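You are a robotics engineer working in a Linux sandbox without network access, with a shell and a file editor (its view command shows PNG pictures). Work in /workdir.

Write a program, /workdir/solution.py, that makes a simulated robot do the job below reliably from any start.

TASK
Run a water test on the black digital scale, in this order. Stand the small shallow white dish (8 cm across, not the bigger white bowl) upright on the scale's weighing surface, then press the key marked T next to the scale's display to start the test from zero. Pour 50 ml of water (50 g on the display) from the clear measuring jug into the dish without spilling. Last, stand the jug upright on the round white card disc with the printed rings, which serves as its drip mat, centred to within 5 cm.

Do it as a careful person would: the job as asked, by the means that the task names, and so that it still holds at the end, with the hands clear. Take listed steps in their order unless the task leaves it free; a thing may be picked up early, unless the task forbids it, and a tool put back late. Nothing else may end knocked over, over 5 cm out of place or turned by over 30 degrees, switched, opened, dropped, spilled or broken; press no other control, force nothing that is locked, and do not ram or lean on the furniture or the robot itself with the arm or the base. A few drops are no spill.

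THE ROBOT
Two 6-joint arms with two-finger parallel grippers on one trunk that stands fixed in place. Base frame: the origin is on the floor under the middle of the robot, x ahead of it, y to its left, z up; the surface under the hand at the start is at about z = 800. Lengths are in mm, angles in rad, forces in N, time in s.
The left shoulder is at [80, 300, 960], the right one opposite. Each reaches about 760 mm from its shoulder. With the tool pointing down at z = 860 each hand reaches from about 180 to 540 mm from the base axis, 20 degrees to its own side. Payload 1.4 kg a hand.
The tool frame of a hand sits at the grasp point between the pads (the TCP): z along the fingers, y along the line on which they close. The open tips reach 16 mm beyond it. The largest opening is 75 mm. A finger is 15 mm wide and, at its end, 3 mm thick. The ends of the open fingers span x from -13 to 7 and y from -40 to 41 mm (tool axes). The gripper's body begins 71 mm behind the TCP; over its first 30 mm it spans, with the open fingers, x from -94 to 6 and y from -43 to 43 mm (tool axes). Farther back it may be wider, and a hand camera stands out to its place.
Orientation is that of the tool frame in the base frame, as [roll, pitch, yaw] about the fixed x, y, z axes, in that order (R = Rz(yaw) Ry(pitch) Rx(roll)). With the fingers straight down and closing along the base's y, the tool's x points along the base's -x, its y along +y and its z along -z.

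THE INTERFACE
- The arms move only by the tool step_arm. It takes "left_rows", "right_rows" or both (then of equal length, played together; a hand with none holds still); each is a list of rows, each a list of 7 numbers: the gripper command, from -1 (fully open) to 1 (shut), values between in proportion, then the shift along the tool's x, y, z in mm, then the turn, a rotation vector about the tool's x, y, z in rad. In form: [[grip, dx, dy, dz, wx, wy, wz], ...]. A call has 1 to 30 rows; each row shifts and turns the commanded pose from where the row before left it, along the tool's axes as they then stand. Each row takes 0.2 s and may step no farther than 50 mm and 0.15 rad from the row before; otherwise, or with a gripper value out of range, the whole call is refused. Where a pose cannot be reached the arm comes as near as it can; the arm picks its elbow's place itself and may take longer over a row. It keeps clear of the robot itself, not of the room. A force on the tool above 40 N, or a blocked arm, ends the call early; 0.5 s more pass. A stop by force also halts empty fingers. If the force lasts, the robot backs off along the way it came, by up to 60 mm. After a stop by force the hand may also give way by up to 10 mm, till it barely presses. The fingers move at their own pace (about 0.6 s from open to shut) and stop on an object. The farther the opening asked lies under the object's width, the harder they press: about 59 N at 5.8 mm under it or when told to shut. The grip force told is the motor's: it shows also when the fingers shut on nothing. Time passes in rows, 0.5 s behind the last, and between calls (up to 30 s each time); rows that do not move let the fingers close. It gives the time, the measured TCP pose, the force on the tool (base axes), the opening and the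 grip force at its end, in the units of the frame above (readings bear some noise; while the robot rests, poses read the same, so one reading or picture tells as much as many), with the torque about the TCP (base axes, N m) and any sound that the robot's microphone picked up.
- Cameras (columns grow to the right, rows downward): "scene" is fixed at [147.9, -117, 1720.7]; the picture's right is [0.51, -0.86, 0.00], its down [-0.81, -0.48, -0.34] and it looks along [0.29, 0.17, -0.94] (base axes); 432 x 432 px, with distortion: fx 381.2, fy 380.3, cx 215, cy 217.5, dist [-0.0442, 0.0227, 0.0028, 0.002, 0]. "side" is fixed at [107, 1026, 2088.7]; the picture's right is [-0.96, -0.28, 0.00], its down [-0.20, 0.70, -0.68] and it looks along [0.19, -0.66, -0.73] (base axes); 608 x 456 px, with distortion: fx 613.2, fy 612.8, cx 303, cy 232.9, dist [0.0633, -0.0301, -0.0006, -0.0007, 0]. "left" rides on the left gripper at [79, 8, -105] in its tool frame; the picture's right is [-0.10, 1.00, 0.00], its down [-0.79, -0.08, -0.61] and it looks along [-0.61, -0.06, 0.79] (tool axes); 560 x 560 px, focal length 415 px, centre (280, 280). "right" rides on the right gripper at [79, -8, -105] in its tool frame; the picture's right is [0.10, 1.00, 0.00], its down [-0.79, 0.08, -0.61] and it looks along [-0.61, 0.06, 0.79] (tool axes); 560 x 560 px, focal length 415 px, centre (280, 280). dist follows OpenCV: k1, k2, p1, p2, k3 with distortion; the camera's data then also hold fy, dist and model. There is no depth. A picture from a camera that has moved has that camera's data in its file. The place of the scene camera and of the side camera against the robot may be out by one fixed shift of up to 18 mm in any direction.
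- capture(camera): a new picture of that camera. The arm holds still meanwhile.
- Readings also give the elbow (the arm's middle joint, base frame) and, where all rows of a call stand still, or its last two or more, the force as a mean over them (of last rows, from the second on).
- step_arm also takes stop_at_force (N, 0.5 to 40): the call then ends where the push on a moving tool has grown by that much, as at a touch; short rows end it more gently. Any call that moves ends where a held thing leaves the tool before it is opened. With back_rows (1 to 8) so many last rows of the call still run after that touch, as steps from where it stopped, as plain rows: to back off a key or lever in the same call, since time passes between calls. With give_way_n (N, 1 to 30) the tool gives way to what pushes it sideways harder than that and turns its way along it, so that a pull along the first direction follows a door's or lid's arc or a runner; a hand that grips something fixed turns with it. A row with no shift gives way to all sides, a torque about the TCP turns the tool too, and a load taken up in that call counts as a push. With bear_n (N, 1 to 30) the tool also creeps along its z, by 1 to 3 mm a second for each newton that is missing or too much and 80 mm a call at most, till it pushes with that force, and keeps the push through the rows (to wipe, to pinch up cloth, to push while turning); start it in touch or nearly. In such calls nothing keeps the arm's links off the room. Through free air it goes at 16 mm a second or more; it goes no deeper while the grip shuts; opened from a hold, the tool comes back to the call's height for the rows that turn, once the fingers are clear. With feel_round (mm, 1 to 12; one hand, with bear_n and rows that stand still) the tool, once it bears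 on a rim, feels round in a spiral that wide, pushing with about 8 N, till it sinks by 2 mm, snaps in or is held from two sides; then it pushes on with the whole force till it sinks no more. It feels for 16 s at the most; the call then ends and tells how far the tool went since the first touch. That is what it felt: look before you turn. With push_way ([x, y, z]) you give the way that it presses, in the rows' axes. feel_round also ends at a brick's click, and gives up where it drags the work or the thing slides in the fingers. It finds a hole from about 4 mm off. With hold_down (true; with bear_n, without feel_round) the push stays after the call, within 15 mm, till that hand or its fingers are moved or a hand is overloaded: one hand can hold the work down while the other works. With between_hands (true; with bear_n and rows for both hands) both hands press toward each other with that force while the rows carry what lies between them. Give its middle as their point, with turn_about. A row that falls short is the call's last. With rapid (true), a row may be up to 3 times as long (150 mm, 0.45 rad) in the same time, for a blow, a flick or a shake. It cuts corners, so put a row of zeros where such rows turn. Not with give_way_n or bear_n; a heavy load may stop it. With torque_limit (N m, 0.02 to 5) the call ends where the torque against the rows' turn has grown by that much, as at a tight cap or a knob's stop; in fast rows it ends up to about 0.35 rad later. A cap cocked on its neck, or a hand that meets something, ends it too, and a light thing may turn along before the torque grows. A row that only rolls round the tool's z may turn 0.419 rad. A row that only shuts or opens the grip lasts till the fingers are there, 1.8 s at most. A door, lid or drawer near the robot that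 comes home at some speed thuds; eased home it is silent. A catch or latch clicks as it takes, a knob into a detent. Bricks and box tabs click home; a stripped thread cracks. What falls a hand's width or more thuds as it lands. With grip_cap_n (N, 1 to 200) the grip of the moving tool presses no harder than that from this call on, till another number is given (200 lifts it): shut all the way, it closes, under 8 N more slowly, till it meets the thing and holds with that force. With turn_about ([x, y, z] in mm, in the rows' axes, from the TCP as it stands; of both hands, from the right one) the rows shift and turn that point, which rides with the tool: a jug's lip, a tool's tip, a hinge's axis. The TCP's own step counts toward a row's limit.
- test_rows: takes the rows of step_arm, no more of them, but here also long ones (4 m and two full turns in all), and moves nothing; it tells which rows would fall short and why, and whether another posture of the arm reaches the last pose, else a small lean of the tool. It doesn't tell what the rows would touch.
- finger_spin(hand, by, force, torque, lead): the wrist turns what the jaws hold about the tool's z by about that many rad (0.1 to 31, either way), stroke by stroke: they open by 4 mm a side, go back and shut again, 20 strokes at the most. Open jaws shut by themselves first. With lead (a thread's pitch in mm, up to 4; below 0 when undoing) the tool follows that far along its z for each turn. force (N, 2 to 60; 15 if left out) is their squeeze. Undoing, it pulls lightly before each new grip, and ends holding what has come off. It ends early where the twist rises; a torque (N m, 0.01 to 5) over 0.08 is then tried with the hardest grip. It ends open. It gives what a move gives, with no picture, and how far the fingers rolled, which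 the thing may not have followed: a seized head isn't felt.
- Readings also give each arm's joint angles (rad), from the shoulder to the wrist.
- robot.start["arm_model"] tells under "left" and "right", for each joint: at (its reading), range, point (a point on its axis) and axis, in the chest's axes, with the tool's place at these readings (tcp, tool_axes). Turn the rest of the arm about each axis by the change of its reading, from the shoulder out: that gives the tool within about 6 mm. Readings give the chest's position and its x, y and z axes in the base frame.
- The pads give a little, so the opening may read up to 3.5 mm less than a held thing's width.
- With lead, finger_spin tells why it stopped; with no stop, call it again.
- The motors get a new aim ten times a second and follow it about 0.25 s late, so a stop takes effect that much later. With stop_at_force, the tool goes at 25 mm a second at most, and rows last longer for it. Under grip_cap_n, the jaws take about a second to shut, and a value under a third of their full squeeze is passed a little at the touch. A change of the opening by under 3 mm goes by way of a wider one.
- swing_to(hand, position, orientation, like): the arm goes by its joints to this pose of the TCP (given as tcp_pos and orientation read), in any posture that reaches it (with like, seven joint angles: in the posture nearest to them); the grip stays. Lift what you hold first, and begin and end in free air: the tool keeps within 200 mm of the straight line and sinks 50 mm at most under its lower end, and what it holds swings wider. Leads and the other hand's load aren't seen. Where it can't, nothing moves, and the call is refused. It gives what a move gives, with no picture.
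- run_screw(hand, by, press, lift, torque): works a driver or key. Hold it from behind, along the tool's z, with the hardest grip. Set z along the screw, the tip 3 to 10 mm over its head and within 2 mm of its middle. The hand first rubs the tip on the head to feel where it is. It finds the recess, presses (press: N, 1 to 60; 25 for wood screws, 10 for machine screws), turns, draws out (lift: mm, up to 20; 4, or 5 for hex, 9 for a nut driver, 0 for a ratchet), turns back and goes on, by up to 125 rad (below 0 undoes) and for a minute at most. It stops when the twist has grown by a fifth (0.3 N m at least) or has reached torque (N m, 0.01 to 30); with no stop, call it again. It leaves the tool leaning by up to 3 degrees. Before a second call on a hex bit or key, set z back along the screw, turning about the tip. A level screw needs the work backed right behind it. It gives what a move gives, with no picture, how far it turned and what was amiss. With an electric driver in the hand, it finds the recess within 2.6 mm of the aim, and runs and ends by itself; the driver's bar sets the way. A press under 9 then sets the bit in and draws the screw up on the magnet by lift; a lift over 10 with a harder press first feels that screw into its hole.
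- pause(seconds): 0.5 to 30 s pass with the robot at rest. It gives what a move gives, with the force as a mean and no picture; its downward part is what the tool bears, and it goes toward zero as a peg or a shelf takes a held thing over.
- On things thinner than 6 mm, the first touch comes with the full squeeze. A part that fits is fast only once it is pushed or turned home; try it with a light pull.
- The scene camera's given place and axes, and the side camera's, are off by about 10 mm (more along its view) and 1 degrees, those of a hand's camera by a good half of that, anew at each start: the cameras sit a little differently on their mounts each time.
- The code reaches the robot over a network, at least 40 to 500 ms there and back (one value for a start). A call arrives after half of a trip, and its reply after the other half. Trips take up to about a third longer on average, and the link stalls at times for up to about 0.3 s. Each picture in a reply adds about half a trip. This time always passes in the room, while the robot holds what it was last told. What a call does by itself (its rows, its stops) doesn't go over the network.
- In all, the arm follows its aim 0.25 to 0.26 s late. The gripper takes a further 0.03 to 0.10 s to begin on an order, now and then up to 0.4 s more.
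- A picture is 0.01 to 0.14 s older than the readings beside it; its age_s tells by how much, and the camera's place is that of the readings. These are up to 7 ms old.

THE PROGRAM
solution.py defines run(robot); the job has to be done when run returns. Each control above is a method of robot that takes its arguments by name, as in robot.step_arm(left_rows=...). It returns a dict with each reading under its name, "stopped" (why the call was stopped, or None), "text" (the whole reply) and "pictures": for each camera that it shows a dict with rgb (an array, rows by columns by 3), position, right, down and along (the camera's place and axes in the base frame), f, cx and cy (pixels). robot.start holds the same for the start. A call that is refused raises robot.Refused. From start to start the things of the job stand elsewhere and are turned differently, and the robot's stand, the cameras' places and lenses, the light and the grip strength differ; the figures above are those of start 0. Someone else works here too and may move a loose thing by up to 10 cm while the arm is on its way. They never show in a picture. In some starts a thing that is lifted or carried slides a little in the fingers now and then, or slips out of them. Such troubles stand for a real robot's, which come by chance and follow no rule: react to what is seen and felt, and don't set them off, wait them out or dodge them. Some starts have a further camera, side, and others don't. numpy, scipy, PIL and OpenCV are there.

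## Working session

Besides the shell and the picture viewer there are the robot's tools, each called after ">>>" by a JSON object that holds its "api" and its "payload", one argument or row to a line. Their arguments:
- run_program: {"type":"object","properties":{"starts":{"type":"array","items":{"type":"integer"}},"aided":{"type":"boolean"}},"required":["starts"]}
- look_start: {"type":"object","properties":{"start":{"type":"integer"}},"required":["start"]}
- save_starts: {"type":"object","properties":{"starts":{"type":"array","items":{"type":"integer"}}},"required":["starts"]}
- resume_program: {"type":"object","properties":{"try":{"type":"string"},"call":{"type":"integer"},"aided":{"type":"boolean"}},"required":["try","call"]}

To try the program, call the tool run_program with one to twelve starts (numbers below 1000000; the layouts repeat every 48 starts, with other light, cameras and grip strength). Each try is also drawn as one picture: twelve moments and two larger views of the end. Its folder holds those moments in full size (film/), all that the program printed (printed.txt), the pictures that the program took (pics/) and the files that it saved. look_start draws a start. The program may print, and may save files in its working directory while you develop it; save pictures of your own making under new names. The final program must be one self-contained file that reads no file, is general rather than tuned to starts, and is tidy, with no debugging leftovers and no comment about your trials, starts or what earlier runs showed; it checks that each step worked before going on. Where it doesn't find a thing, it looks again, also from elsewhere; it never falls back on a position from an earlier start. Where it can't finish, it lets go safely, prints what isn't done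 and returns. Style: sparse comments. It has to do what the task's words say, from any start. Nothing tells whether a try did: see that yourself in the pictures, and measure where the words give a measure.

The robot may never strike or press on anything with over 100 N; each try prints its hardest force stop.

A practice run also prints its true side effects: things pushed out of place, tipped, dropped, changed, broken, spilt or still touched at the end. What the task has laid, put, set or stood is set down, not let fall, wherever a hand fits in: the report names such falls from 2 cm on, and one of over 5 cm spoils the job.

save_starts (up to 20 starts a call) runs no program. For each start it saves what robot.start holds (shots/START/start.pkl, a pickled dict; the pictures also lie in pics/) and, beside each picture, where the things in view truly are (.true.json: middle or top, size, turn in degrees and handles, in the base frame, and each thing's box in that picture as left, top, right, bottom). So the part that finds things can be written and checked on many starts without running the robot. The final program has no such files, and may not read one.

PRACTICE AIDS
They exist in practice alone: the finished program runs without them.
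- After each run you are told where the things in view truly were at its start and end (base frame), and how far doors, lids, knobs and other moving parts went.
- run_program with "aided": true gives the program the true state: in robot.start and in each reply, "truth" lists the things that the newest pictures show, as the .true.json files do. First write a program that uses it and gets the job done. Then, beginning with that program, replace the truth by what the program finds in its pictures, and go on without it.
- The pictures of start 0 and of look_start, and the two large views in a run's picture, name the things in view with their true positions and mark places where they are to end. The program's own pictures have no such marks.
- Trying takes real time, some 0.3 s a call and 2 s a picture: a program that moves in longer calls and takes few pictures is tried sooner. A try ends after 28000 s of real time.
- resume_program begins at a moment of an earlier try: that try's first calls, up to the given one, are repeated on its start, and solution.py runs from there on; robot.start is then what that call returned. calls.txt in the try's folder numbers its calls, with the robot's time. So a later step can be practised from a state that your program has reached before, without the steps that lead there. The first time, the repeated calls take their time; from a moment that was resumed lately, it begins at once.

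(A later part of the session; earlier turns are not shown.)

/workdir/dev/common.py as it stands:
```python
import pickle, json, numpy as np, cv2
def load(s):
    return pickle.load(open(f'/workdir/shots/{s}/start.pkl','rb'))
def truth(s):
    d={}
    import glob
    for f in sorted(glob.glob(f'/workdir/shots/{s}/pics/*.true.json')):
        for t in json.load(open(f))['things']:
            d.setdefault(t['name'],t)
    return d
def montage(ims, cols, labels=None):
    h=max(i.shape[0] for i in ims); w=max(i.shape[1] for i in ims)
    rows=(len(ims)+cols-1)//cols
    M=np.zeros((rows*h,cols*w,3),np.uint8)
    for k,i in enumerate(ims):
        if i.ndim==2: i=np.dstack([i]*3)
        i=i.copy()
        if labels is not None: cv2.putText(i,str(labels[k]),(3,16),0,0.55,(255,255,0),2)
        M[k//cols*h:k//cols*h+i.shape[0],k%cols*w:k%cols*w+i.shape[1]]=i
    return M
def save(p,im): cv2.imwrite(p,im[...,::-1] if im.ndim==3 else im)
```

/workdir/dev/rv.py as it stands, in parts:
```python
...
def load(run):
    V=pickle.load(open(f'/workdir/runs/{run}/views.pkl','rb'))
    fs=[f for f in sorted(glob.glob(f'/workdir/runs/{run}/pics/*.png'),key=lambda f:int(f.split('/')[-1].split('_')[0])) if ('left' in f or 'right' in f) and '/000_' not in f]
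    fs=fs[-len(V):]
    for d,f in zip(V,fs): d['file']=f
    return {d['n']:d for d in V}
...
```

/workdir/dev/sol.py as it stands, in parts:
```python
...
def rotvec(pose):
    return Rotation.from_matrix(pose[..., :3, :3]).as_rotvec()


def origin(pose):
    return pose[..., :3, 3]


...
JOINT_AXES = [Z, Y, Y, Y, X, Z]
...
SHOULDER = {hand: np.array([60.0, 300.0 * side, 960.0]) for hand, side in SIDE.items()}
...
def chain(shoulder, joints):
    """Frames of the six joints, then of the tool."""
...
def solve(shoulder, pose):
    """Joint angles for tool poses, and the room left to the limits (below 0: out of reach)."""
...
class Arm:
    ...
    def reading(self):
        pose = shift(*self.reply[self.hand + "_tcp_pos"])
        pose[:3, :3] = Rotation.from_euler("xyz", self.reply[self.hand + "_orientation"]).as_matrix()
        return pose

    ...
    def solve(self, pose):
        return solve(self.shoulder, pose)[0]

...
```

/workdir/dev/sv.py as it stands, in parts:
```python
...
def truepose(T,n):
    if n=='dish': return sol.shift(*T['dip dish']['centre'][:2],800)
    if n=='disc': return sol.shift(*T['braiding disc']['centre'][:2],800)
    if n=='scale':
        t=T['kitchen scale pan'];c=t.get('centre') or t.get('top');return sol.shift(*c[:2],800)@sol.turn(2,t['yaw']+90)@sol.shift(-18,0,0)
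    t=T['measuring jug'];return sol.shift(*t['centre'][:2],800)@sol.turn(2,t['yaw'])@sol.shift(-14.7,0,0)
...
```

```bash
cd /workdir/dev; cat > t.py <<'EOF'
import numpy as np,sv
from sol import *
from common import truth
seen={}
for s in range(48):
    T=truth(s);c=np.array(T['kitchen scale pan']['top'][:2])
    d=T.get('braiding disc',{}).get('centre',[0,0])[:2];j=sv.truepose(T,'jug')
    seen.setdefault(tuple(c),[]).append(f"{s}:D{d[0]:.0f},{d[1]:.0f}")
for c in sorted(seen,key=lambda c:norm(np.array(c)-SHOULDER['right'][:2])): print([int(x) for x in c],round(norm(np.array(c)-SHOULDER['right'][:2])),round(norm(np.array(c)-SHOULDER['left'][:2])),*seen[c])
print(truth(23)['kitchen scale pan'],truth(23)['measuring jug'],truth(39)['measuring jug'],truth(39)['kitchen scale pan'],sep='\n')
EOF
python3 t.py; ls ../shots/23/pics; cat ../runs/024_start23/printed.txt; tail -5 ../runs/024_start23/log.txt;  tail -5 ../runs/024_start39/log.txt; tail -5 ../runs/024_start40/log.txt
```

```text
[558, 90] 633 540 27:D569,-202
[658, -60] 644 698 17:D631,-233 46:D681,-254
[608, 40] 645 607 3:D496,-250 19:D632,-150 36:D658,-218 40:D616,-232
[608, 90] 673 587 2:D582,-212 8:D614,-281 9:D563,-108 11:D644,-118 30:D650,-165 41:D640,-197 43:D546,-165
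[658, 40] 688 652 0:D618,-185 4:D622,-121 6:D721,-276 10:D698,-135 12:D713,-109 14:D675,-121 20:D662,-238 21:D692,-218 24:D700,-144 26:D624,-144 28:D688,-152 29:D664,-215 32:D607,-180 34:D595,-328 35:D588,-258 44:D664,-262
[608, 140] 703 571 5:D543,-207 33:D530,-214 42:D589,-197 45:D561,-131
[708, -10] 710 718 7:D755,-266 18:D617,-164 47:D725,-261
[658, 90] 714 634 1:D719,-103 25:D644,-197 31:D691,-223 37:D629,-62 38:D723,-172
[658, 140] 742 619 15:D649,-150 16:D661,-62
[708, 90] 756 681 13:D705,-295 22:D715,-250
[708, 190] 812 657 23:D689,-67
[758, 140] 825 716 39:D777,-80
{'name': 'kitchen scale pan', 'top': [708.0, 190.0, 818.0], 'size': [146.0, 140.0], 'yaw': -90.0}
{'name': 'measuring jug', 'centre': [494.0, -212.0, 872.0], 'size': [173.0, 120.0, 145.0], 'yaw': -90.0, 'tilt': 0, 'foot_top_z': [800.0, 945.0], 'handles': [[494.0, -292.0, 880.0]]}
{'name': 'measuring jug', 'centre': [492.0, -189.0, 872.0], 'size': [173.0, 120.0, 145.0], 'yaw': -167.0, 'tilt': 0, 'foot_top_z': [800.0, 945.0], 'handles': [[414.0, -208.0, 880.0]]}
{'name': 'kitchen scale pan', 'top': [758.0, 140.0, 818.0], 'size': [146.0, 140.0], 'yaw': -90.0}
000_left.json
000_left.png
000_left.true.json
000_right.json
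000_right.png
000_right.true.json
000_scene.json
000_scene.png
000_scene.true.json
000_side.json
000_side.png
000_side.true.json
  75.7 #49  place_dish
  75.7 #49    locate left dish
 106.4 #52      search dish 0.76 err [-0.3 -0.3  0. ] tilt 0/0
 106.4 #52    grasp left dish  left
 109.4 #54        refine dish 0.81 err [-0.1 -1.   0. ] tilt 0/0
  77.0 #50      search dish 0.77 err [-0.7 24.3  0. ] tilt 0/0
  77.0 #50      search dish 0.74 err [-1.3 -0.1  0. ] tilt 0/0
  77.0 #50      search disc 0.82 err [-8.3 24.3  0. ] tilt 0/0
  77.0 #50      search disc 0.80 err [-2.   0.3  0. ] tilt 0/0
  77.0 #50      search jug 0.39 err [-0.1 16.4  0.5] tilt 0/0 yaw 39
  76.7 #49  place_dish
  76.7 #49    locate left dish
 107.8 #52      search dish 0.79 err [-1.4 -1.3  0. ] tilt 0/0
 107.8 #52    grasp left dish  left
 111.6 #54        refine dish 0.79 err [-1.5 -2.   0. ] tilt 0/0
```

>>> {"api": "look_start", "payload": {
  "start": 39
}}

```text
clock: 0.0
left_tcp_pos: [288.2, 571.3, 887.1]
left_orientation: [3.131, 0.007, -3.138]
left_force: [0.1, -0.5, -0.6]
left_ft_torque: [0.05, 0.04, -0.03]
left_finger_gap: 75.1
left_grasp_force: 0.1
left_joint angles: [-0.782, 0.466, 0.0, 1.618, 1.044, 1.574, -0.78]
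left_elbow: [157.9, 398.0, 1196.1]
right_tcp_pos: [302.8, -302.1, 884.3]
right_orientation: [-3.135, -0.01, -3.14]
right_force: [0.0, 0.0, -0.1]
right_ft_torque: [-0.03, 0.01, 0.01]
right_finger_gap: 75.1
right_grasp_force: 0.0
right_joint angles: [-0.003, 0.14, 0.0, 2.068, 0.946, 1.578, -0.005]
right_elbow: [116.9, -299.8, 1221.1]
chest position: [0.0, 0.1, 960.1]
chest axes: [[1.0, 0.0, 0.0], [0.0, 1.0, 0.0], [0.0, 0.0, 1.0]]
pictures: runs/037_start39/pics/000_scene.png, runs/037_start39/pics/000_right.png, runs/037_start39/pics/000_left.png, runs/037_start39/pics/000_side.png
```

View /workdir/runs/037_start39/pics/000_side.png

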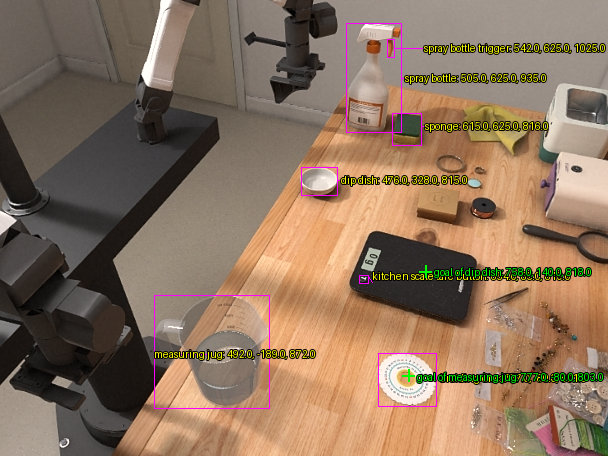

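View /workdir/runs/037_start39/pics/000_scene.png

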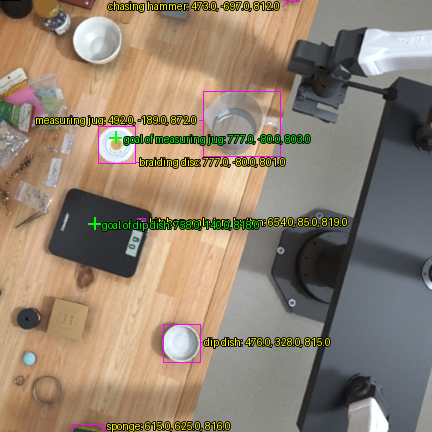

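```bash
cd /workdir/dev; cat > t.py <<'EOF'
import numpy as np,pickle,itertools
from sol import *
from scipy.optimize import minimize
np.set_printoptions(suppress=True,precision=2,linewidth=200)
D=pickle.load(open('/workdir/runs/035_start13/D.pkl','rb'));S=SHOULDER['right']
K=np.array([80,80,80,10,10,10.]);rows=[];y=[];chk=[]
for d,e in zip(D[::2],D[1::2]):
    q=solve(S,d['read'])[0];dq=solve(S,d['sent'])[0]-q;fr=chain(S,q)
    J=np.array([np.r_[np.cross(fr[k][:3,JOINT_AXES[k]],(origin(fr[6])-origin(fr[k]))/1000),fr[k][:3,JOINT_AXES[k]]] for k in range(6)])
    w=-np.linalg.solve(J,K*np.radians(dq));chk.append(np.r_[w[:3]-d['F'],w[3:]-d['T']])
    lag=origin(d['sent'])-origin(d['read']);C=J.T@np.diag(1/K)@J
    exp=(C@np.r_[d['F'],d['T']])
    rows.append(dict(lag=norm(lag),rot=np.degrees(norm(rotvec(inv(d['sent'])@d['read']))),F=norm(d['F']),Fq=norm(w[:3]),Fzq=-w[2],Tq=norm(w[3:]),T=norm(d['T']),sumdq=np.abs(dq).sum(),ndq=norm(dq),maxdq=np.abs(dq).max(),
       dq2=-dq[1],dq3=-dq[2],dq4=-dq[3],dq5=dq[4],dq6=dq[5],q5=q[4],q4=q[3],q3=q[2],q2=q[1],czz=C[2,2]*1000,explag=norm(exp[:3])*1000,lagx=lag[0],lagy=lag[1],
       wrist=norm(origin(chain(S,q+dq)[4])-origin(fr[4])),tau=norm(K*np.radians(dq))));y.append(bool(e['stop']))
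print('F model err',np.mean(chk,0),np.std(chk,0))
y=np.array(y)
def fit(cols):
    X=np.array([[r[c] for c in cols] for r in rows]);m=X.mean(0);s=X.std(0);X=np.column_stack([(X-m)/s,np.ones(len(y))])
    f=lambda w:np.sum(np.logaddexp(0,-(2*y-1)*(X@w)))+1e-3*w@w
    w=minimize(f,np.zeros(X.shape[1])).x;v=w[:-1]/s
    return round(f(w),1),cols,np.r_[v,w[-1]-v@m]/abs(v[0]),int(((X@w>0)!=y).sum())
for n in (1,2,3):
    for r in sorted((fit(c) for c in itertools.combinations(rows[0],n)),key=lambda r:r[0])[:6]: print(*r)
EOF
time python3 t.py
```

```text
F model err [ 0.35  0.13 -0.25 -0.02  0.04  0.01] [4.3  1.66 2.29 0.39 1.11 0.34]
31.9 ('lag',) [  1.   -66.78] 13
32.0 ('rot',) [  1.   -10.86] 12
37.9 ('ndq',) [ 1.   -7.93] 14
41.0 ('maxdq',) [ 1.   -6.47] 18
41.0 ('dq4',) [ 1.   -6.47] 18
42.5 ('q5',) [ 1.   13.42] 14
7.6 ('lag', 'Fq') [  1.    -1.72 -50.94] 4
18.1 ('lag', 'Fzq') [  1.    -1.99 -53.84] 9
20.4 ('rot', 'Fq') [ 1.   -0.34 -7.51] 8
21.0 ('lag', 'dq3') [  1.    -8.53 -49.94] 11
21.0 ('maxdq', 'dq2') [  1.     1.42 -10.08] 13
21.0 ('dq2', 'dq4') [ 1.    0.71 -7.12] 13
2.9 ('lag', 'F', 'Fq') [  1.    -0.72  -1.5  -45.96] 0
5.8 ('lag', 'Fq', 'sumdq') [  1.    -1.71  -1.34 -31.07] 3
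6.1 ('lag', 'Fq', 'Fzq') [  1.    -2.07   0.71 -52.6 ] 4
6.7 ('lag', 'Fq', 'Tq') [  1.    -2.15   3.04 -50.04] 4
6.7 ('lag', 'Fq', 'dq6') [  1.    -1.94  -1.34 -45.24] 5
6.8 ('lag', 'Fq', 'dq5') [  1.    -2.     2.2  -46.43] 4
real	0m13.446s
user	0m12.867s
sys	0m0.293s
```

```bash
cd /workdir/dev; cat > blk.py <<'EOF'
import numpy as np,pickle,glob
from sol import *
np.set_printoptions(suppress=True,precision=1,linewidth=200)
S=SHOULDER['right'];K=np.array([80,80,80,10,10,10.])
def feat(sent,read,F):
    q=solve(S,read)[0];dq=solve(S,sent)[0]-q;fr=chain(S,q)
    J=np.array([np.r_[np.cross(fr[k][:3,JOINT_AXES[k]],(origin(fr[6])-origin(fr[k]))/1000),fr[k][:3,JOINT_AXES[k]]] for k in range(6)])
    w=-np.linalg.solve(J,K*np.radians(dq));lag=norm(origin(sent)-origin(read))
    w3=-np.linalg.lstsq(J[:,:3],K*np.radians(dq),rcond=None)[0]
    return dict(lag=lag,F=norm(F),Fq=norm(w[:3]),F3=norm(w3),w=w,w3=w3,Fv=np.array(F),dq=dq,q=q,J=J,m=lag-.72*norm(F)-1.5*norm(w[:3])-45.96)
def data():
    R=[]
    D=pickle.load(open('/workdir/runs/035_start13/D.pkl','rb'))
    for d,e in zip(D[::2],D[1::2]): R.append(dict(feat(d['sent'],d['read'],d['F']),y=bool(e['stop']),src=35,T=d['T']))
    for d in pickle.load(open('/workdir/runs/032_start13/D.pkl','rb')):
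        if not d['stop'] and d['tag'][0]!='swing': R.append(dict(feat(d['sent'],d['read'],d['F']),y=False,src=32,T=d['T']))
    for f in sorted(glob.glob('/workdir/runs/02[34]*/snap*.pkl')):
        a=pickle.load(open(f,'rb')).right
        if a.held: R.append(dict(feat(a.sent,a.reading(),a.reply['right_force']),y=False,src=f[14:],T=a.reply['right_ft_torque']))
    return R
if __name__=='__main__':
    R=data()
    for r in R:
        if isinstance(r['src'],str) or abs(r['m'])<2.2 or (r['m']>0)!=r['y']: print(r['src'],int(r['y']),'m %.1f lag %.1f'%(r['m'],r['lag']),'F',r['Fv'],'Fq',r['w'][:3],'F3',r['w3'],r['dq'][1:4])
EOF
python3 blk.py
```

```text
35 0 m -2.2 lag 60.6 F [-0.2  0.4 -5.9] Fq [ 0.5  0.9 -8.3] F3 [ 1.9  0.9 -6.7] [-2.5 -2.1 -5.5]
35 0 m -0.5 lag 70.3 F [12.7  1.4 -3.3] Fq [ 8.7  0.9 -5.3] F3 [ 7.5  1.4 -6.6] [-3.4 -1.5 -5.8]
35 1 m 1.8 lag 61.5 F [ 3.7  1.7 -4.7] Fq [ 3.4  1.3 -4.9] F3 [ 3.3  1.  -5.4] [-2.4 -1.5 -6. ]
35 1 m 0.1 lag 67.0 F [-6.8 -1.9 -9.7] Fq [-3.3  0.  -7.5] F3 [-1.4 -0.2 -5.8] [-2.2 -2.3 -6.3]
35 1 m 0.8 lag 79.4 F [-7.3 -3.4 -8.3] Fq [-11.7  -4.3 -10.3] F3 [-6.4 -1.7 -6.3] [-2.1 -2.6 -8.5]
35 0 m -0.9 lag 63.6 F [ 0.2  0.  -6.7] Fq [ 6.8  0.1 -6.1] F3 [ 6.   0.8 -6.6] [-3.2 -1.5 -4.9]
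35 0 m -0.9 lag 70.5 F [-10.2  -2.8  -7.9] Fq [-7.9 -1.7 -6.9] F3 [-6.6 -1.6 -5.3] [-1.4 -2.4 -8.4]
35 0 m -0.8 lag 72.2 F [-6.2 -1.1 -7.7] Fq [-9.2 -3.4 -8.9] F3 [-6.6 -2.3 -5.8] [-1.6 -2.7 -7.9]
35 1 m 0.7 lag 71.1 F [-5.1 -1.6 -6.7] Fq [-7.2 -3.1 -9.4] F3 [-4.9 -2.  -6.1] [-1.8 -2.7 -7.5]
32 0 m 0.9 lag 66.3 F [-0.5  1.4 -7.8] Fq [-0.3  0.3 -9.1] F3 [ 2.7  0.6 -6.9] [-3.1 -2.2 -4.5]
32 0 m 3.2 lag 67.5 F [ 2.9  1.4 -7.3] Fq [ 2.6  0.2 -8. ] F3 [ 3.9  0.7 -6.9] [-3.2 -2.  -4.9]
32 0 m 2.8 lag 69.5 F [ 2.4  0.7 -7.6] Fq [ -0.8   0.4 -10. ] F3 [ 2.9  0.7 -7.3] [-3.3 -2.4 -4.5]
32 0 m 5.9 lag 71.4 F [ 3.8  1.1 -6.8] Fq [ 3.   0.2 -8.8] F3 [ 4.6  0.9 -7.4] [-3.5 -2.1 -4.8]
32 0 m 4.2 lag 72.0 F [ 9.   1.3 -5.6] Fq [ 0.9  0.3 -9.4] F3 [ 3.6  0.7 -7.4] [-3.4 -2.3 -4.9]
32 0 m -2.0 lag 64.1 F [-2.   0.4 -9.8] Fq [ 1.   0.3 -8.6] F3 [ 3.3  0.7 -6.9] [-3.1 -2.1 -4.3]
32 0 m -1.4 lag 65.0 F [ 4.9  1.4 -8.2] Fq [ 0.5  0.1 -9. ] F3 [ 3.1  0.5 -7. ] [-3.1 -2.1 -4.3]
32 0 m -0.8 lag 67.1 F [-4.5  0.7 -9.2] Fq [ 0.6  0.4 -9.7] F3 [ 3.7  0.7 -7.4] [-3.3 -2.2 -4.1]
32 0 m 0.8 lag 66.6 F [ 3.3  0.5 -8. ] Fq [ 2.9  0.5 -8.6] F3 [ 4.7  1.  -7.2] [-3.4 -2.  -4.2]
32 0 m -0.6 lag 66.6 F [ 9.   0.8 -5.5] Fq [ 5.2  0.6 -7.5] F3 [ 5.6  1.2 -7.1] [-3.4 -1.9 -4.4]
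32 0 m 2.9 lag 69.0 F [-0.3  0.6 -8.6] Fq [ 2.4  0.7 -9. ] F3 [ 4.5  1.1 -7.4] [-3.4 -2.2 -4.4]
32 0 m 1.0 lag 68.6 F [ 2.2 -0.5 -8.4] Fq [ -0.7   0.4 -10.3] F3 [ 3.1  0.6 -7.4] [-3.3 -2.4 -4.2]
32 0 m 2.3 lag 68.0 F [ 0.7 -0.5 -8. ] Fq [ 0.6  0.4 -9.3] F3 [ 3.4  0.7 -7.2] [-3.2 -2.2 -4.5]
32 0 m 1.6 lag 68.7 F [ 2.7  0.2 -7.5] Fq [ -1.    0.4 -10.2] F3 [ 2.8  0.6 -7.3] [-3.2 -2.4 -4.4]
32 0 m -1.8 lag 63.2 F [-0.3  0.7 -8.1] Fq [ 7.   0.5 -5.3] F3 [ 5.5  1.1 -6.5] [-3.1 -1.5 -5.2]
32 0 m 0.8 lag 67.2 F [ 3.   1.  -7.6] Fq [ 6.7  0.9 -6.9] F3 [ 6.4  1.5 -7.1] [-3.5 -1.7 -4.7]
32 0 m -0.5 lag 67.8 F [ 4.6  1.6 -6.1] Fq [ 9.4  0.9 -5.9] F3 [ 7.6  1.8 -7. ] [-3.6 -1.5 -5. ]
32 0 m -1.5 lag 69.1 F [11.4  0.8 -4.2] Fq [ 8.5  1.3 -6.1] F3 [ 7.2  2.  -7.1] [-3.6 -1.6 -5.2]
32 0 m -0.5 lag 66.8 F [ 6.6  0.4 -5.7] Fq [ 7.8  1.2 -6.2] F3 [ 7.   1.8 -6.8] [-3.5 -1.6 -4.8]
32 0 m 0.3 lag 68.4 F [ 5.   0.7 -7. ] Fq [ 8.9  1.1 -5.8] F3 [ 7.4  1.8 -6.8] [-3.6 -1.5 -5.2]
32 0 m -1.0 lag 64.8 F [ 8.6  1.3 -4.3] Fq [ 5.3  0.9 -6.7] F3 [ 5.6  1.3 -6.5] [-3.2 -1.7 -4.7]
32 0 m -1.2 lag 66.4 F [ 9.2  1.1 -4.1] Fq [ 7.5  1.  -5.9] F3 [ 6.7  1.6 -6.5] [-3.4 -1.6 -5. ]
32 0 m 2.0 lag 68.9 F [ 5.7  1.  -6.4] Fq [ 7.8  1.  -5.9] F3 [ 6.7  1.6 -6.7] [-3.5 -1.6 -5.4]
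32 0 m 0.8 lag 68.5 F [ 4.3  0.2 -6. ] Fq [ 9.4  0.7 -5.6] F3 [ 7.6  1.7 -6.7] [-3.6 -1.5 -5.1]
32 0 m 2.4 lag 70.0 F [-2.2  0.  -8.2] Fq [ 8.4  0.7 -6. ] F3 [ 7.   1.6 -6.8] [-3.6 -1.6 -5.4]
32 0 m 2.3 lag 70.1 F [ 5.7  0.8 -6.4] Fq [ 8.5  0.6 -6.1] F3 [ 7.2  1.5 -6.8] [-3.6 -1.6 -5.2]
32 0 m 0.5 lag 60.7 F [-1.2  1.2 -6.2] Fq [-3.  -0.6 -5.6] F3 [-1.5 -0.6 -4.7] [-1.9 -1.8 -6.1]
32 0 m 1.5 lag 63.9 F [-6.4  0.  -8.1] Fq [-2.2 -0.2 -5.6] F3 [-1.  -0.4 -5. ] [-2.1 -1.8 -6.4]
32 0 m 4.9 lag 65.7 F [-5.9 -1.4 -7.5] Fq [-0.1  0.3 -5.2] F3 [ 0.2  0.1 -5.2] [-2.3 -1.8 -6.5]
32 0 m 1.8 lag 77.8 F [-7.9 -2.7 -7.5] Fq [-11.2  -3.3  -8.8] F3 [-6.1 -1.5 -5.5] [-2.1 -2.5 -7.9]
023_start1/snap169.pkl 0 m -18.0 lag 49.4 F [-0.1  0.1 -5.3] Fq [-7.7 -6.4 -6.3] F3 [-4.5 -2.  -5.3] [-1.8 -2.3 -5.8]
023_start1/snap238.pkl 0 m 8.5 lag 62.9 F [-2.5 -1.1 -1.7] Fq [ 1.   1.7 -3.6] F3 [-1.1  0.3 -5.1] [-2.1 -1.4 -8.5]
023_start4/snap192.pkl 0 m -14.2 lag 54.4 F [-5.3 -4.9 -5.5] Fq [-8.1 -4.9 -5.1] F3 [-6.2 -1.8 -5. ] [-1.6 -2.4 -7.5]
023_start4/snap245.pkl 0 m 7.9 lag 62.1 F [-3.9 -0.4 -2. ] Fq [-0.1  1.7 -2.9] F3 [-2.   0.4 -4.4] [-1.8 -1.4 -8.5]
023_start5/snap133.pkl 0 m -41.2 lag 44.6 F [-4.8 -5.1 -5.3] Fq [-14.  -15.4  -8.1] F3 [-7.8 -4.4 -5.4] [-1.3 -3.2 -4.9]
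023_start5/snap182.pkl 0 m -1.6 lag 58.2 F [ 3.   3.2 -5.2] Fq [ 1.   1.8 -5.6] F3 [-0.3  0.5 -6.1] [-2.4 -1.5 -7.2]
024_start27/snap167.pkl 0 m -21.7 lag 35.2 F [-2.2 -4.3 -5.5] Fq [ 1.7  2.  -2.7] F3 [ 0.4 -0.  -4.7] [-1.7 -1.  -5.9]
024_start27/snap215.pkl 0 m -0.5 lag 52.7 F [-2.5  0.3 -2.5] Fq [ 1.2  2.  -2.1] F3 [-0.3  0.3 -4.7] [-1.6 -1.  -8.4]
024_start33/snap201.pkl 0 m -32.3 lag 48.0 F [-6.5 -7.2 -5.3] Fq [-11.3 -11.6  -7. ] F3 [-6.5 -3.6 -5. ] [-1.5 -2.7 -5.6]
024_start33/snap247.pkl 0 m 4.6 lag 57.5 F [-3.8 -2.4 -2.1] Fq [-1.3  0.9 -1.6] F3 [-3.5 -0.6 -3.4] [-1.5 -1.4 -8.6]
```

```bash
cd /workdir; ls; ls dev dev/parts; wc -l dev/parts/*; cat dev/build.sh; cat solution.py
```

```text
dev
pics
runs
shots
solution.py
start0
dev:
R.npy
__pycache__
anchor.py
blk.py
build.sh
cal1.py
cal2.py
cal3.py
cal4.py
cal5.py
cal6.py
cal7.py
cal8.py
cal9.py
cals.pkl
common.py
det1.py
ed.py
exp.py
exp2.py
fit1.py
geo.py
glyphs.pkl
good_023.py
kin0.py
lay.py
lcd.py
lcd0.py
lg.py
lib.py
links.pkl
m.png
m0.png
m1.png
m2.png
m3.png
mock.py
mont.py
o0
o1
ov.py
parts
plt.py
plumb.py
pm.py
reach.py
reach2.py
rv.py
sfm.py
shape.py
simdose.py
sol.py
surv.py
sv.py
t.py
tips.pkl
tips.py
truecams.pkl
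wrap.py
z_run_old.py
zoom.py

dev/parts:
a_geometry.py
b_arm.py
c_view.py
d_things.py
e_bench.py
f_robot.py
g_job.py
  103 dev/parts/a_geometry.py
  225 dev/parts/b_arm.py
  179 dev/parts/c_view.py
  269 dev/parts/d_things.py
   36 dev/parts/e_bench.py
  251 dev/parts/f_robot.py
  331 dev/parts/g_job.py
 1394 total
cd /workdir/dev/parts; cat [a-y]_*.py > ../sol.py
import sys; sys.path.insert(0,'/workdir/dev')
from exp2 import run
```

```bash
cd /workdir; cat dev/parts/a_geometry.py dev/parts/b_arm.py
```

```text
"""Water test: stand the dish on the scale, tare, pour 50 g from the jug, stand the jug on its mat.

Lengths are in mm and poses are 4 x 4 matrices. The left arm handles the dish and the key and
watches the pour; the right arm handles the jug.
"""
import itertools

import cv2
import numpy as np
from numpy.linalg import inv, norm
from scipy.optimize import least_squares
from scipy.spatial import cKDTree
from scipy.spatial.transform import Rotation

TABLE = 800.0
X, Y, Z = 0, 1, 2


class Failure(Exception):
    """A step that cannot be completed."""


# ---------------------------------------------------------------- geometry

def shift(x=0.0, y=0.0, z=0.0):
    x, y, z = np.broadcast_arrays(x, y, z)
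    pose = np.tile(np.eye(4), x.shape + (1, 1))
    pose[..., :3, 3] = np.stack([x, y, z], -1)
    return pose


def turn(axis, degrees):
    angle = np.radians(np.asarray(degrees, float))
    i, j = (axis + 1) % 3, (axis + 2) % 3
    pose = np.tile(np.eye(4), angle.shape + (1, 1))
    pose[..., i, i] = pose[..., j, j] = np.cos(angle)
    pose[..., j, i], pose[..., i, j] = np.sin(angle), -np.sin(angle)
    return pose


def twist(step):
    """Pose from a shift and a rotation vector in degrees."""
    pose = shift(*step.T[:3])
    pose[..., :3, :3] = Rotation.from_rotvec(step[..., 3:], degrees=True).as_matrix()
    return pose


def rotvec(pose):
    return Rotation.from_matrix(pose[..., :3, :3]).as_rotvec()


def origin(pose):
    return pose[..., :3, 3]


def heading(vector):
    return np.degrees(np.arctan2(vector[..., 1], vector[..., 0]))


def wrap(degrees):
    return (degrees + 180) % 360 - 180


def apply(pose, points):
    points = np.asarray(points, float)
    if points.ndim == 1:
        return pose[..., :3, :3] @ points + origin(pose)
    return points @ np.swapaxes(pose[..., :3, :3], -1, -2) + origin(pose)[..., None, :]


def pointing(azimuth, down, roll=0.0):
    """Tool orientation with the fingers toward an azimuth, `down` degrees below the horizon."""
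    return turn(Z, azimuth) @ turn(Y, 90 + np.asarray(down)) @ turn(Z, roll)


def between(a, b, share):
    pose = a @ twist(np.r_[0, 0, 0, np.degrees(rotvec(inv(a) @ b)) * share])
    pose[:3, 3] = origin(a) + (origin(b) - origin(a)) * share
    return pose


def straight(stations, pace):
    """Poses along straight lines through the stations, at most `pace` apart."""
    poses = []
    for a, b in zip(stations, stations[1:]):
        count = int(max(norm(origin(b) - origin(a)), 280 * norm(rotvec(inv(a) @ b))) / pace) + 1
        poses += [between(a, b, (k + 1) / count) for k in range(count)]
    return np.array(poses)


def prism(beside, above):
    """Distance to an upright prism, from the distances to its outline and its top."""
    return np.hypot(np.maximum(beside, 0), np.maximum(above, 0)) + np.minimum(np.maximum(beside, above), 0)


def grid(*axes):
    return np.array(list(itertools.product(*axes)), float).T


def circle(radius, z, degrees=np.arange(0, 360, 10)):
    angle = np.radians(degrees)
    return np.column_stack([radius * np.cos(angle), radius * np.sin(angle), z + 0 * angle])


# ---------------------------------------------------------------- arms

SIDE = {"left": 1, "right": -1}
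JOINT_AXES = [Z, Y, Y, Y, X, Z]
LINKS = [(20, 0, 0), (0, 0, 264), (-60, 0, 245), (0, 0, 74), (0, 0, 0), (44, 0, 166.3)]
JOINT_LOW = np.degrees([-2.58, -1.535, 0.035, -1.535, -1.535, -2.059])
JOINT_HIGH = np.degrees([2.58, 2.059, 3.054, 1.535, 1.535, 2.059])
LINK_WEIGHTS = [(1, (0, 0, 130), 12.8), (2, (-40, 0, 130), 8.8), (3, (0, 0, 50), 3.9),
                (4, (-20, 0, 0), 3.4), (5, (10, 0, 80), 6.9)]  # link, place, N
SOFTNESS = np.degrees(1 / np.array([80, 80, 80, 10, 10, 10]))  # degrees per N m, seen by the motors
FLEX = np.array([0, 0.06, 0.25, 0.1, 0.6, 0.1])  # degrees per N m, not seen by the motors
FRICTION = np.array([0.17, 0.46, 0.53, 0.34, 0.33, 0.32])  # degrees
BACKLASH = np.array([0.15, 0.11, 0.03, 0.0, 0.06, 0.01])
SHOULDER = {hand: np.array([60.0, 300.0 * side, 960.0]) for hand, side in SIDE.items()}
HOME = np.array([0, 26.8, 93.3, 60, 0, 0])
FULL_GAP = 75.0
TIP = 16.0


def chain(shoulder, joints):
    """Frames of the six joints, then of the tool."""
    pose, frames = shift(*shoulder), []
    for k, link in enumerate(LINKS):
        frames.append(pose @ turn(JOINT_AXES[k], joints[..., k]))
        pose = frames[-1] @ shift(*link)
    return frames + [pose]


def forward(shoulder, joints):
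    return chain(shoulder, joints)[-1]


def solve(shoulder, pose):
    """Joint angles for tool poses, and the room left to the limits (below 0: out of reach)."""
    wrist = apply(pose, np.negative(LINKS[5])) - shoulder
    yaw = heading(wrist)
    axes = turn(Z, -yaw) @ pose
    pitch = (np.arctan2(axes[..., 0, 2], axes[..., 2, 2]) + 0.6) % (2 * np.pi) - 0.6
    out = norm(wrist[..., :2], axis=-1) - LINKS[0][0] - LINKS[3][2] * np.sin(pitch)
    up = wrist[..., 2] - LINKS[3][2] * np.cos(pitch)
    upper, fore, span = LINKS[1][2], norm(LINKS[2]), np.hypot(out, up)
    bend = np.arccos(np.clip((span ** 2 - upper ** 2 - fore ** 2) / (2 * upper * fore), -1, 1))
    lift = np.arctan2(out, up) - np.arctan2(fore * np.sin(bend), upper + fore * np.cos(bend))
    elbow = bend - np.arctan2(LINKS[2][0], LINKS[2][2])
    joints = np.degrees(np.stack([
        np.radians(yaw), lift, elbow, pitch - lift - elbow,
        np.arcsin(np.clip(-axes[..., 1, 2], -1, 1)),
        np.arctan2(axes[..., 1, 0], axes[..., 1, 1])], -1))
    room = np.minimum(joints - JOINT_LOW, JOINT_HIGH - joints).min(-1)
    return joints, np.minimum(room, (upper + fore - span) / 2)


def gravity_torque(frames, weights):
    torque = np.zeros(6)
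    for link, place, weight in weights:
        for k in range(min(link + 1, 6)):
            lever = (apply(frames[link], place) - origin(frames[k])) / 1000
            axis = frames[k][:3, JOINT_AXES[k]]
            torque[k] += weight * (lever[0] * axis[1] - lever[1] * axis[0])
    return torque


def hand_parts(gap):
    """Corners of the two fingers and of the gripper's body, in the tool frame."""
    outline = [(3, 17, 3), (-9, 17, 3), (3, -5, 7), (-29, -5, 7), (3, -20, 12), (-43, -20, 12),
               (3, -50, 30), (-72, -50, 30), (-95, -55, 12)]
    finger = np.array([(x, gap / 2 + y, z) for x, z, thick in outline for y in (0, thick)])
    return finger, finger * [1, -1, 1], grid((-105, -50, 6), (-55, 0, 55), (-55, -90)).T


def camera_pose(position, right, down, along):
    pose = shift(*position)
    pose[:3, :3] = Rotation.from_matrix(np.column_stack([right, down, along])).as_matrix()
    return pose


def nominal_mount(hand):
    s = SIDE[hand]
    return camera_pose((79, 7.8 * s, -105.2), (-0.0985 * s, 0.9951, 0),
                       (-0.7875, -0.078 * s, -0.6115), (-0.6085, -0.0602 * s, 0.7913))


def true_geometry(hand, errors):
    """Shoulder, joint offsets and camera mount. The offsets leave the TCP in place near HOME."""
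    drift = origin(forward(SHOULDER[hand], HOME + errors[:6]) - forward(SHOULDER[hand], HOME))
    return SHOULDER[hand] - drift + errors[12:], errors[:6], nominal_mount(hand) @ twist(errors[6:12])


class Arm:
    """One arm. Poses are true ones: joint offsets, sag and friction are allowed for here."""

    HOME_TORQUE = gravity_torque(chain(np.zeros(3), HOME), LINK_WEIGHTS)

    def __init__(self, robot, hand):
        self.robot, self.hand, self.reply = robot, hand, robot.start
        self.shoulder, self.offset, self.mount = true_geometry(hand, np.zeros(15))
        self.trim, self.sense, self.bend = np.zeros((3, 6))
        self.aim = self.sent = self.reading()
        self.wanted = self.joints
        self.opening = FULL_GAP
        self.weight, self.weight_at = 0.0, np.zeros(3)
        self.held = self.grip = self.taken_from = self.view = None
        self.planned = []

    def reading(self):
        pose = shift(*self.reply[self.hand + "_tcp_pos"])
        pose[:3, :3] = Rotation.from_euler("xyz", self.reply[self.hand + "_orientation"]).as_matrix()
        return pose

    @property
    def gap(self):
        return self.reply[self.hand + "_finger_gap"]

    @property
    def joints(self):
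        return solve(SHOULDER[self.hand], self.reading())[0] + self.bend + self.offset

    @property
    def pose(self):
        return forward(self.shoulder, self.joints)

    def solve(self, pose):
        return solve(self.shoulder, pose)[0]

    def room(self, pose):
        return solve(self.shoulder, pose)[1]

    def adopt(self, errors):
        joints = self.solve(self.aim) - self.offset
        self.shoulder, self.offset, self.mount = true_geometry(self.hand, errors)
        self.aim = forward(self.shoulder, joints + self.offset)

    def forearm(self, poses):
        return apply(chain(self.shoulder, self.solve(poses))[2], np.linspace((-60, 0, 0), LINKS[2], 5))

    def spheres(self, poses, opening=None):
        """Centres and radii that outline the hand, its camera and the forearm."""
        corners = np.vstack(hand_parts(opening or self.opening))
        bulk = np.array([(*origin(self.mount) + [2, 0, -9], 17), (45, 0, -114, 10), (10, 0, -114, 12),
                         (-44, 0, -120, 32), (-44, 0, -166, 40), (-90, 0, -166, 40)])
        centres = np.concatenate([apply(poses, np.vstack([corners, bulk[:, :3]])), self.forearm(poses)], -2)
        return centres, np.r_[np.zeros(len(corners)), bulk[:, 3], np.full(5, 40.0)]

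    def skeleton(self, poses):
        points = [(0, 0, -20), (-45, 0, -75), (50, 0, -110), (-44, 0, -166)]
        if self.held:
            points.append(apply(inv(self.grip), (0, 0, 0.7 * self.held.height)))
        return np.concatenate([apply(poses, points), self.forearm(poses)], -2)

    def command(self, pose, weight):
        """The pose to ask for so that the tool truly gets to `pose`."""
        joints = self.solve(pose)
        frames = chain(self.shoulder, joints)
        load = gravity_torque(frames, [(6, self.weight_at, weight)])
        wanted = joints - self.offset + self.trim
        self.sense = np.clip(self.sense + (wanted - self.wanted) / 0.2, -1, 1)
        self.wanted = wanted
        self.bend = FLEX * (load + gravity_torque(frames, LINK_WEIGHTS) - self.HOME_TORQUE) - BACKLASH * self.sense
        asked = wanted - self.bend - SOFTNESS * load + FRICTION * self.sense
        return forward(SHOULDER[self.hand], np.clip(asked, JOINT_LOW + [1, 1, 16, 0.5, 0.5, 0.5], JOINT_HIGH - 0.5))

    def follow(self, poses, weight=None, **options):
        """Plays one row a pose, easing the load over to `weight`."""
        weights = np.linspace(self.weight, self.weight if weight is None else weight, len(poses) + 1)
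        rows = []
        for pose, load in zip(poses, weights[1:]):
            command = self.command(pose, load)
            step = inv(self.sent) @ command
            count = int(max(norm(origin(step)) / 48, norm(rotvec(step)) / 0.145)) + 1
            stations = [between(self.sent, command, k / count) for k in range(count + 1)]
            for step in inv(stations[:-1]) @ stations[1:]:
                rows.append([1 - 2 * self.opening / FULL_GAP, *origin(step).tolist(), *rotvec(step).tolist()])
            self.sent = command
        self.aim, self.weight = poses[-1], weights[-1]
        if self.held:
            self.held.pose = self.aim @ inv(self.grip)
        for first in range(0, len(rows), 30):
            self.reply = self.robot.step_arm(**{self.hand + "_rows": rows[first:first + 30]}, **options)
            if self.reply["stopped"]:
                self.sent, self.aim, self.trim = self.reading(), self.pose, np.zeros(6)
                raise Failure(f"the {self.hand} arm was stopped: {self.reply['stopped']}")

    def hold(self, rows=2, **options):
        self.follow([self.aim] * rows, **options)

    def set_opening(self, opening, rows=4, **options):
        self.opening = opening
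        self.hold(rows, **options)

    def line(self, *targets, pace=25.0, **options):
        self.follow(straight([self.aim, *targets], pace), **options)

    def sweep(self, *stations):
        """Tool poses on the way through the stations, with the joints turning evenly."""
        poses = []
        for a, b in zip(stations, stations[1:]):
            start, end = self.solve(a), self.solve(b)
            count = int(np.max(np.abs(end - start) / [4, 4, 4, 6, 6, 7])) + 1
            poses += list(forward(self.shoulder, np.linspace(start, end, count + 1)[1:]))
        return np.array(poses)

    def correct(self):
        self.trim = np.clip(self.trim + 0.7 * (self.solve(self.aim) - self.joints), -3, 3)

    def settle(self, tolerance=1.5, tries=4):
        for _ in range(tries):
            if norm(origin(self.pose) - origin(self.aim)) < tolerance:
                break
            self.correct()
            self.hold(1)

    def look(self, rest=2):
        if rest:
            self.hold(rest)
        self.view = View(self.robot.capture(camera=self.hand)["pictures"][self.hand], self)
        return self.view

    def raised(self, pose, height):
        """The pose at another height, leaning outward no more than the wrist needs."""
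        outward = turn(Z, heading(origin(pose) - self.shoulder))
        options = outward @ turn(Y, -np.arange(0.0, 70.0, 2.0)) @ inv(outward) @ pose
        options[:, :3, 3] = *origin(pose)[:2], height
        return options[np.argmax(np.minimum(self.room(options), 4))]
```

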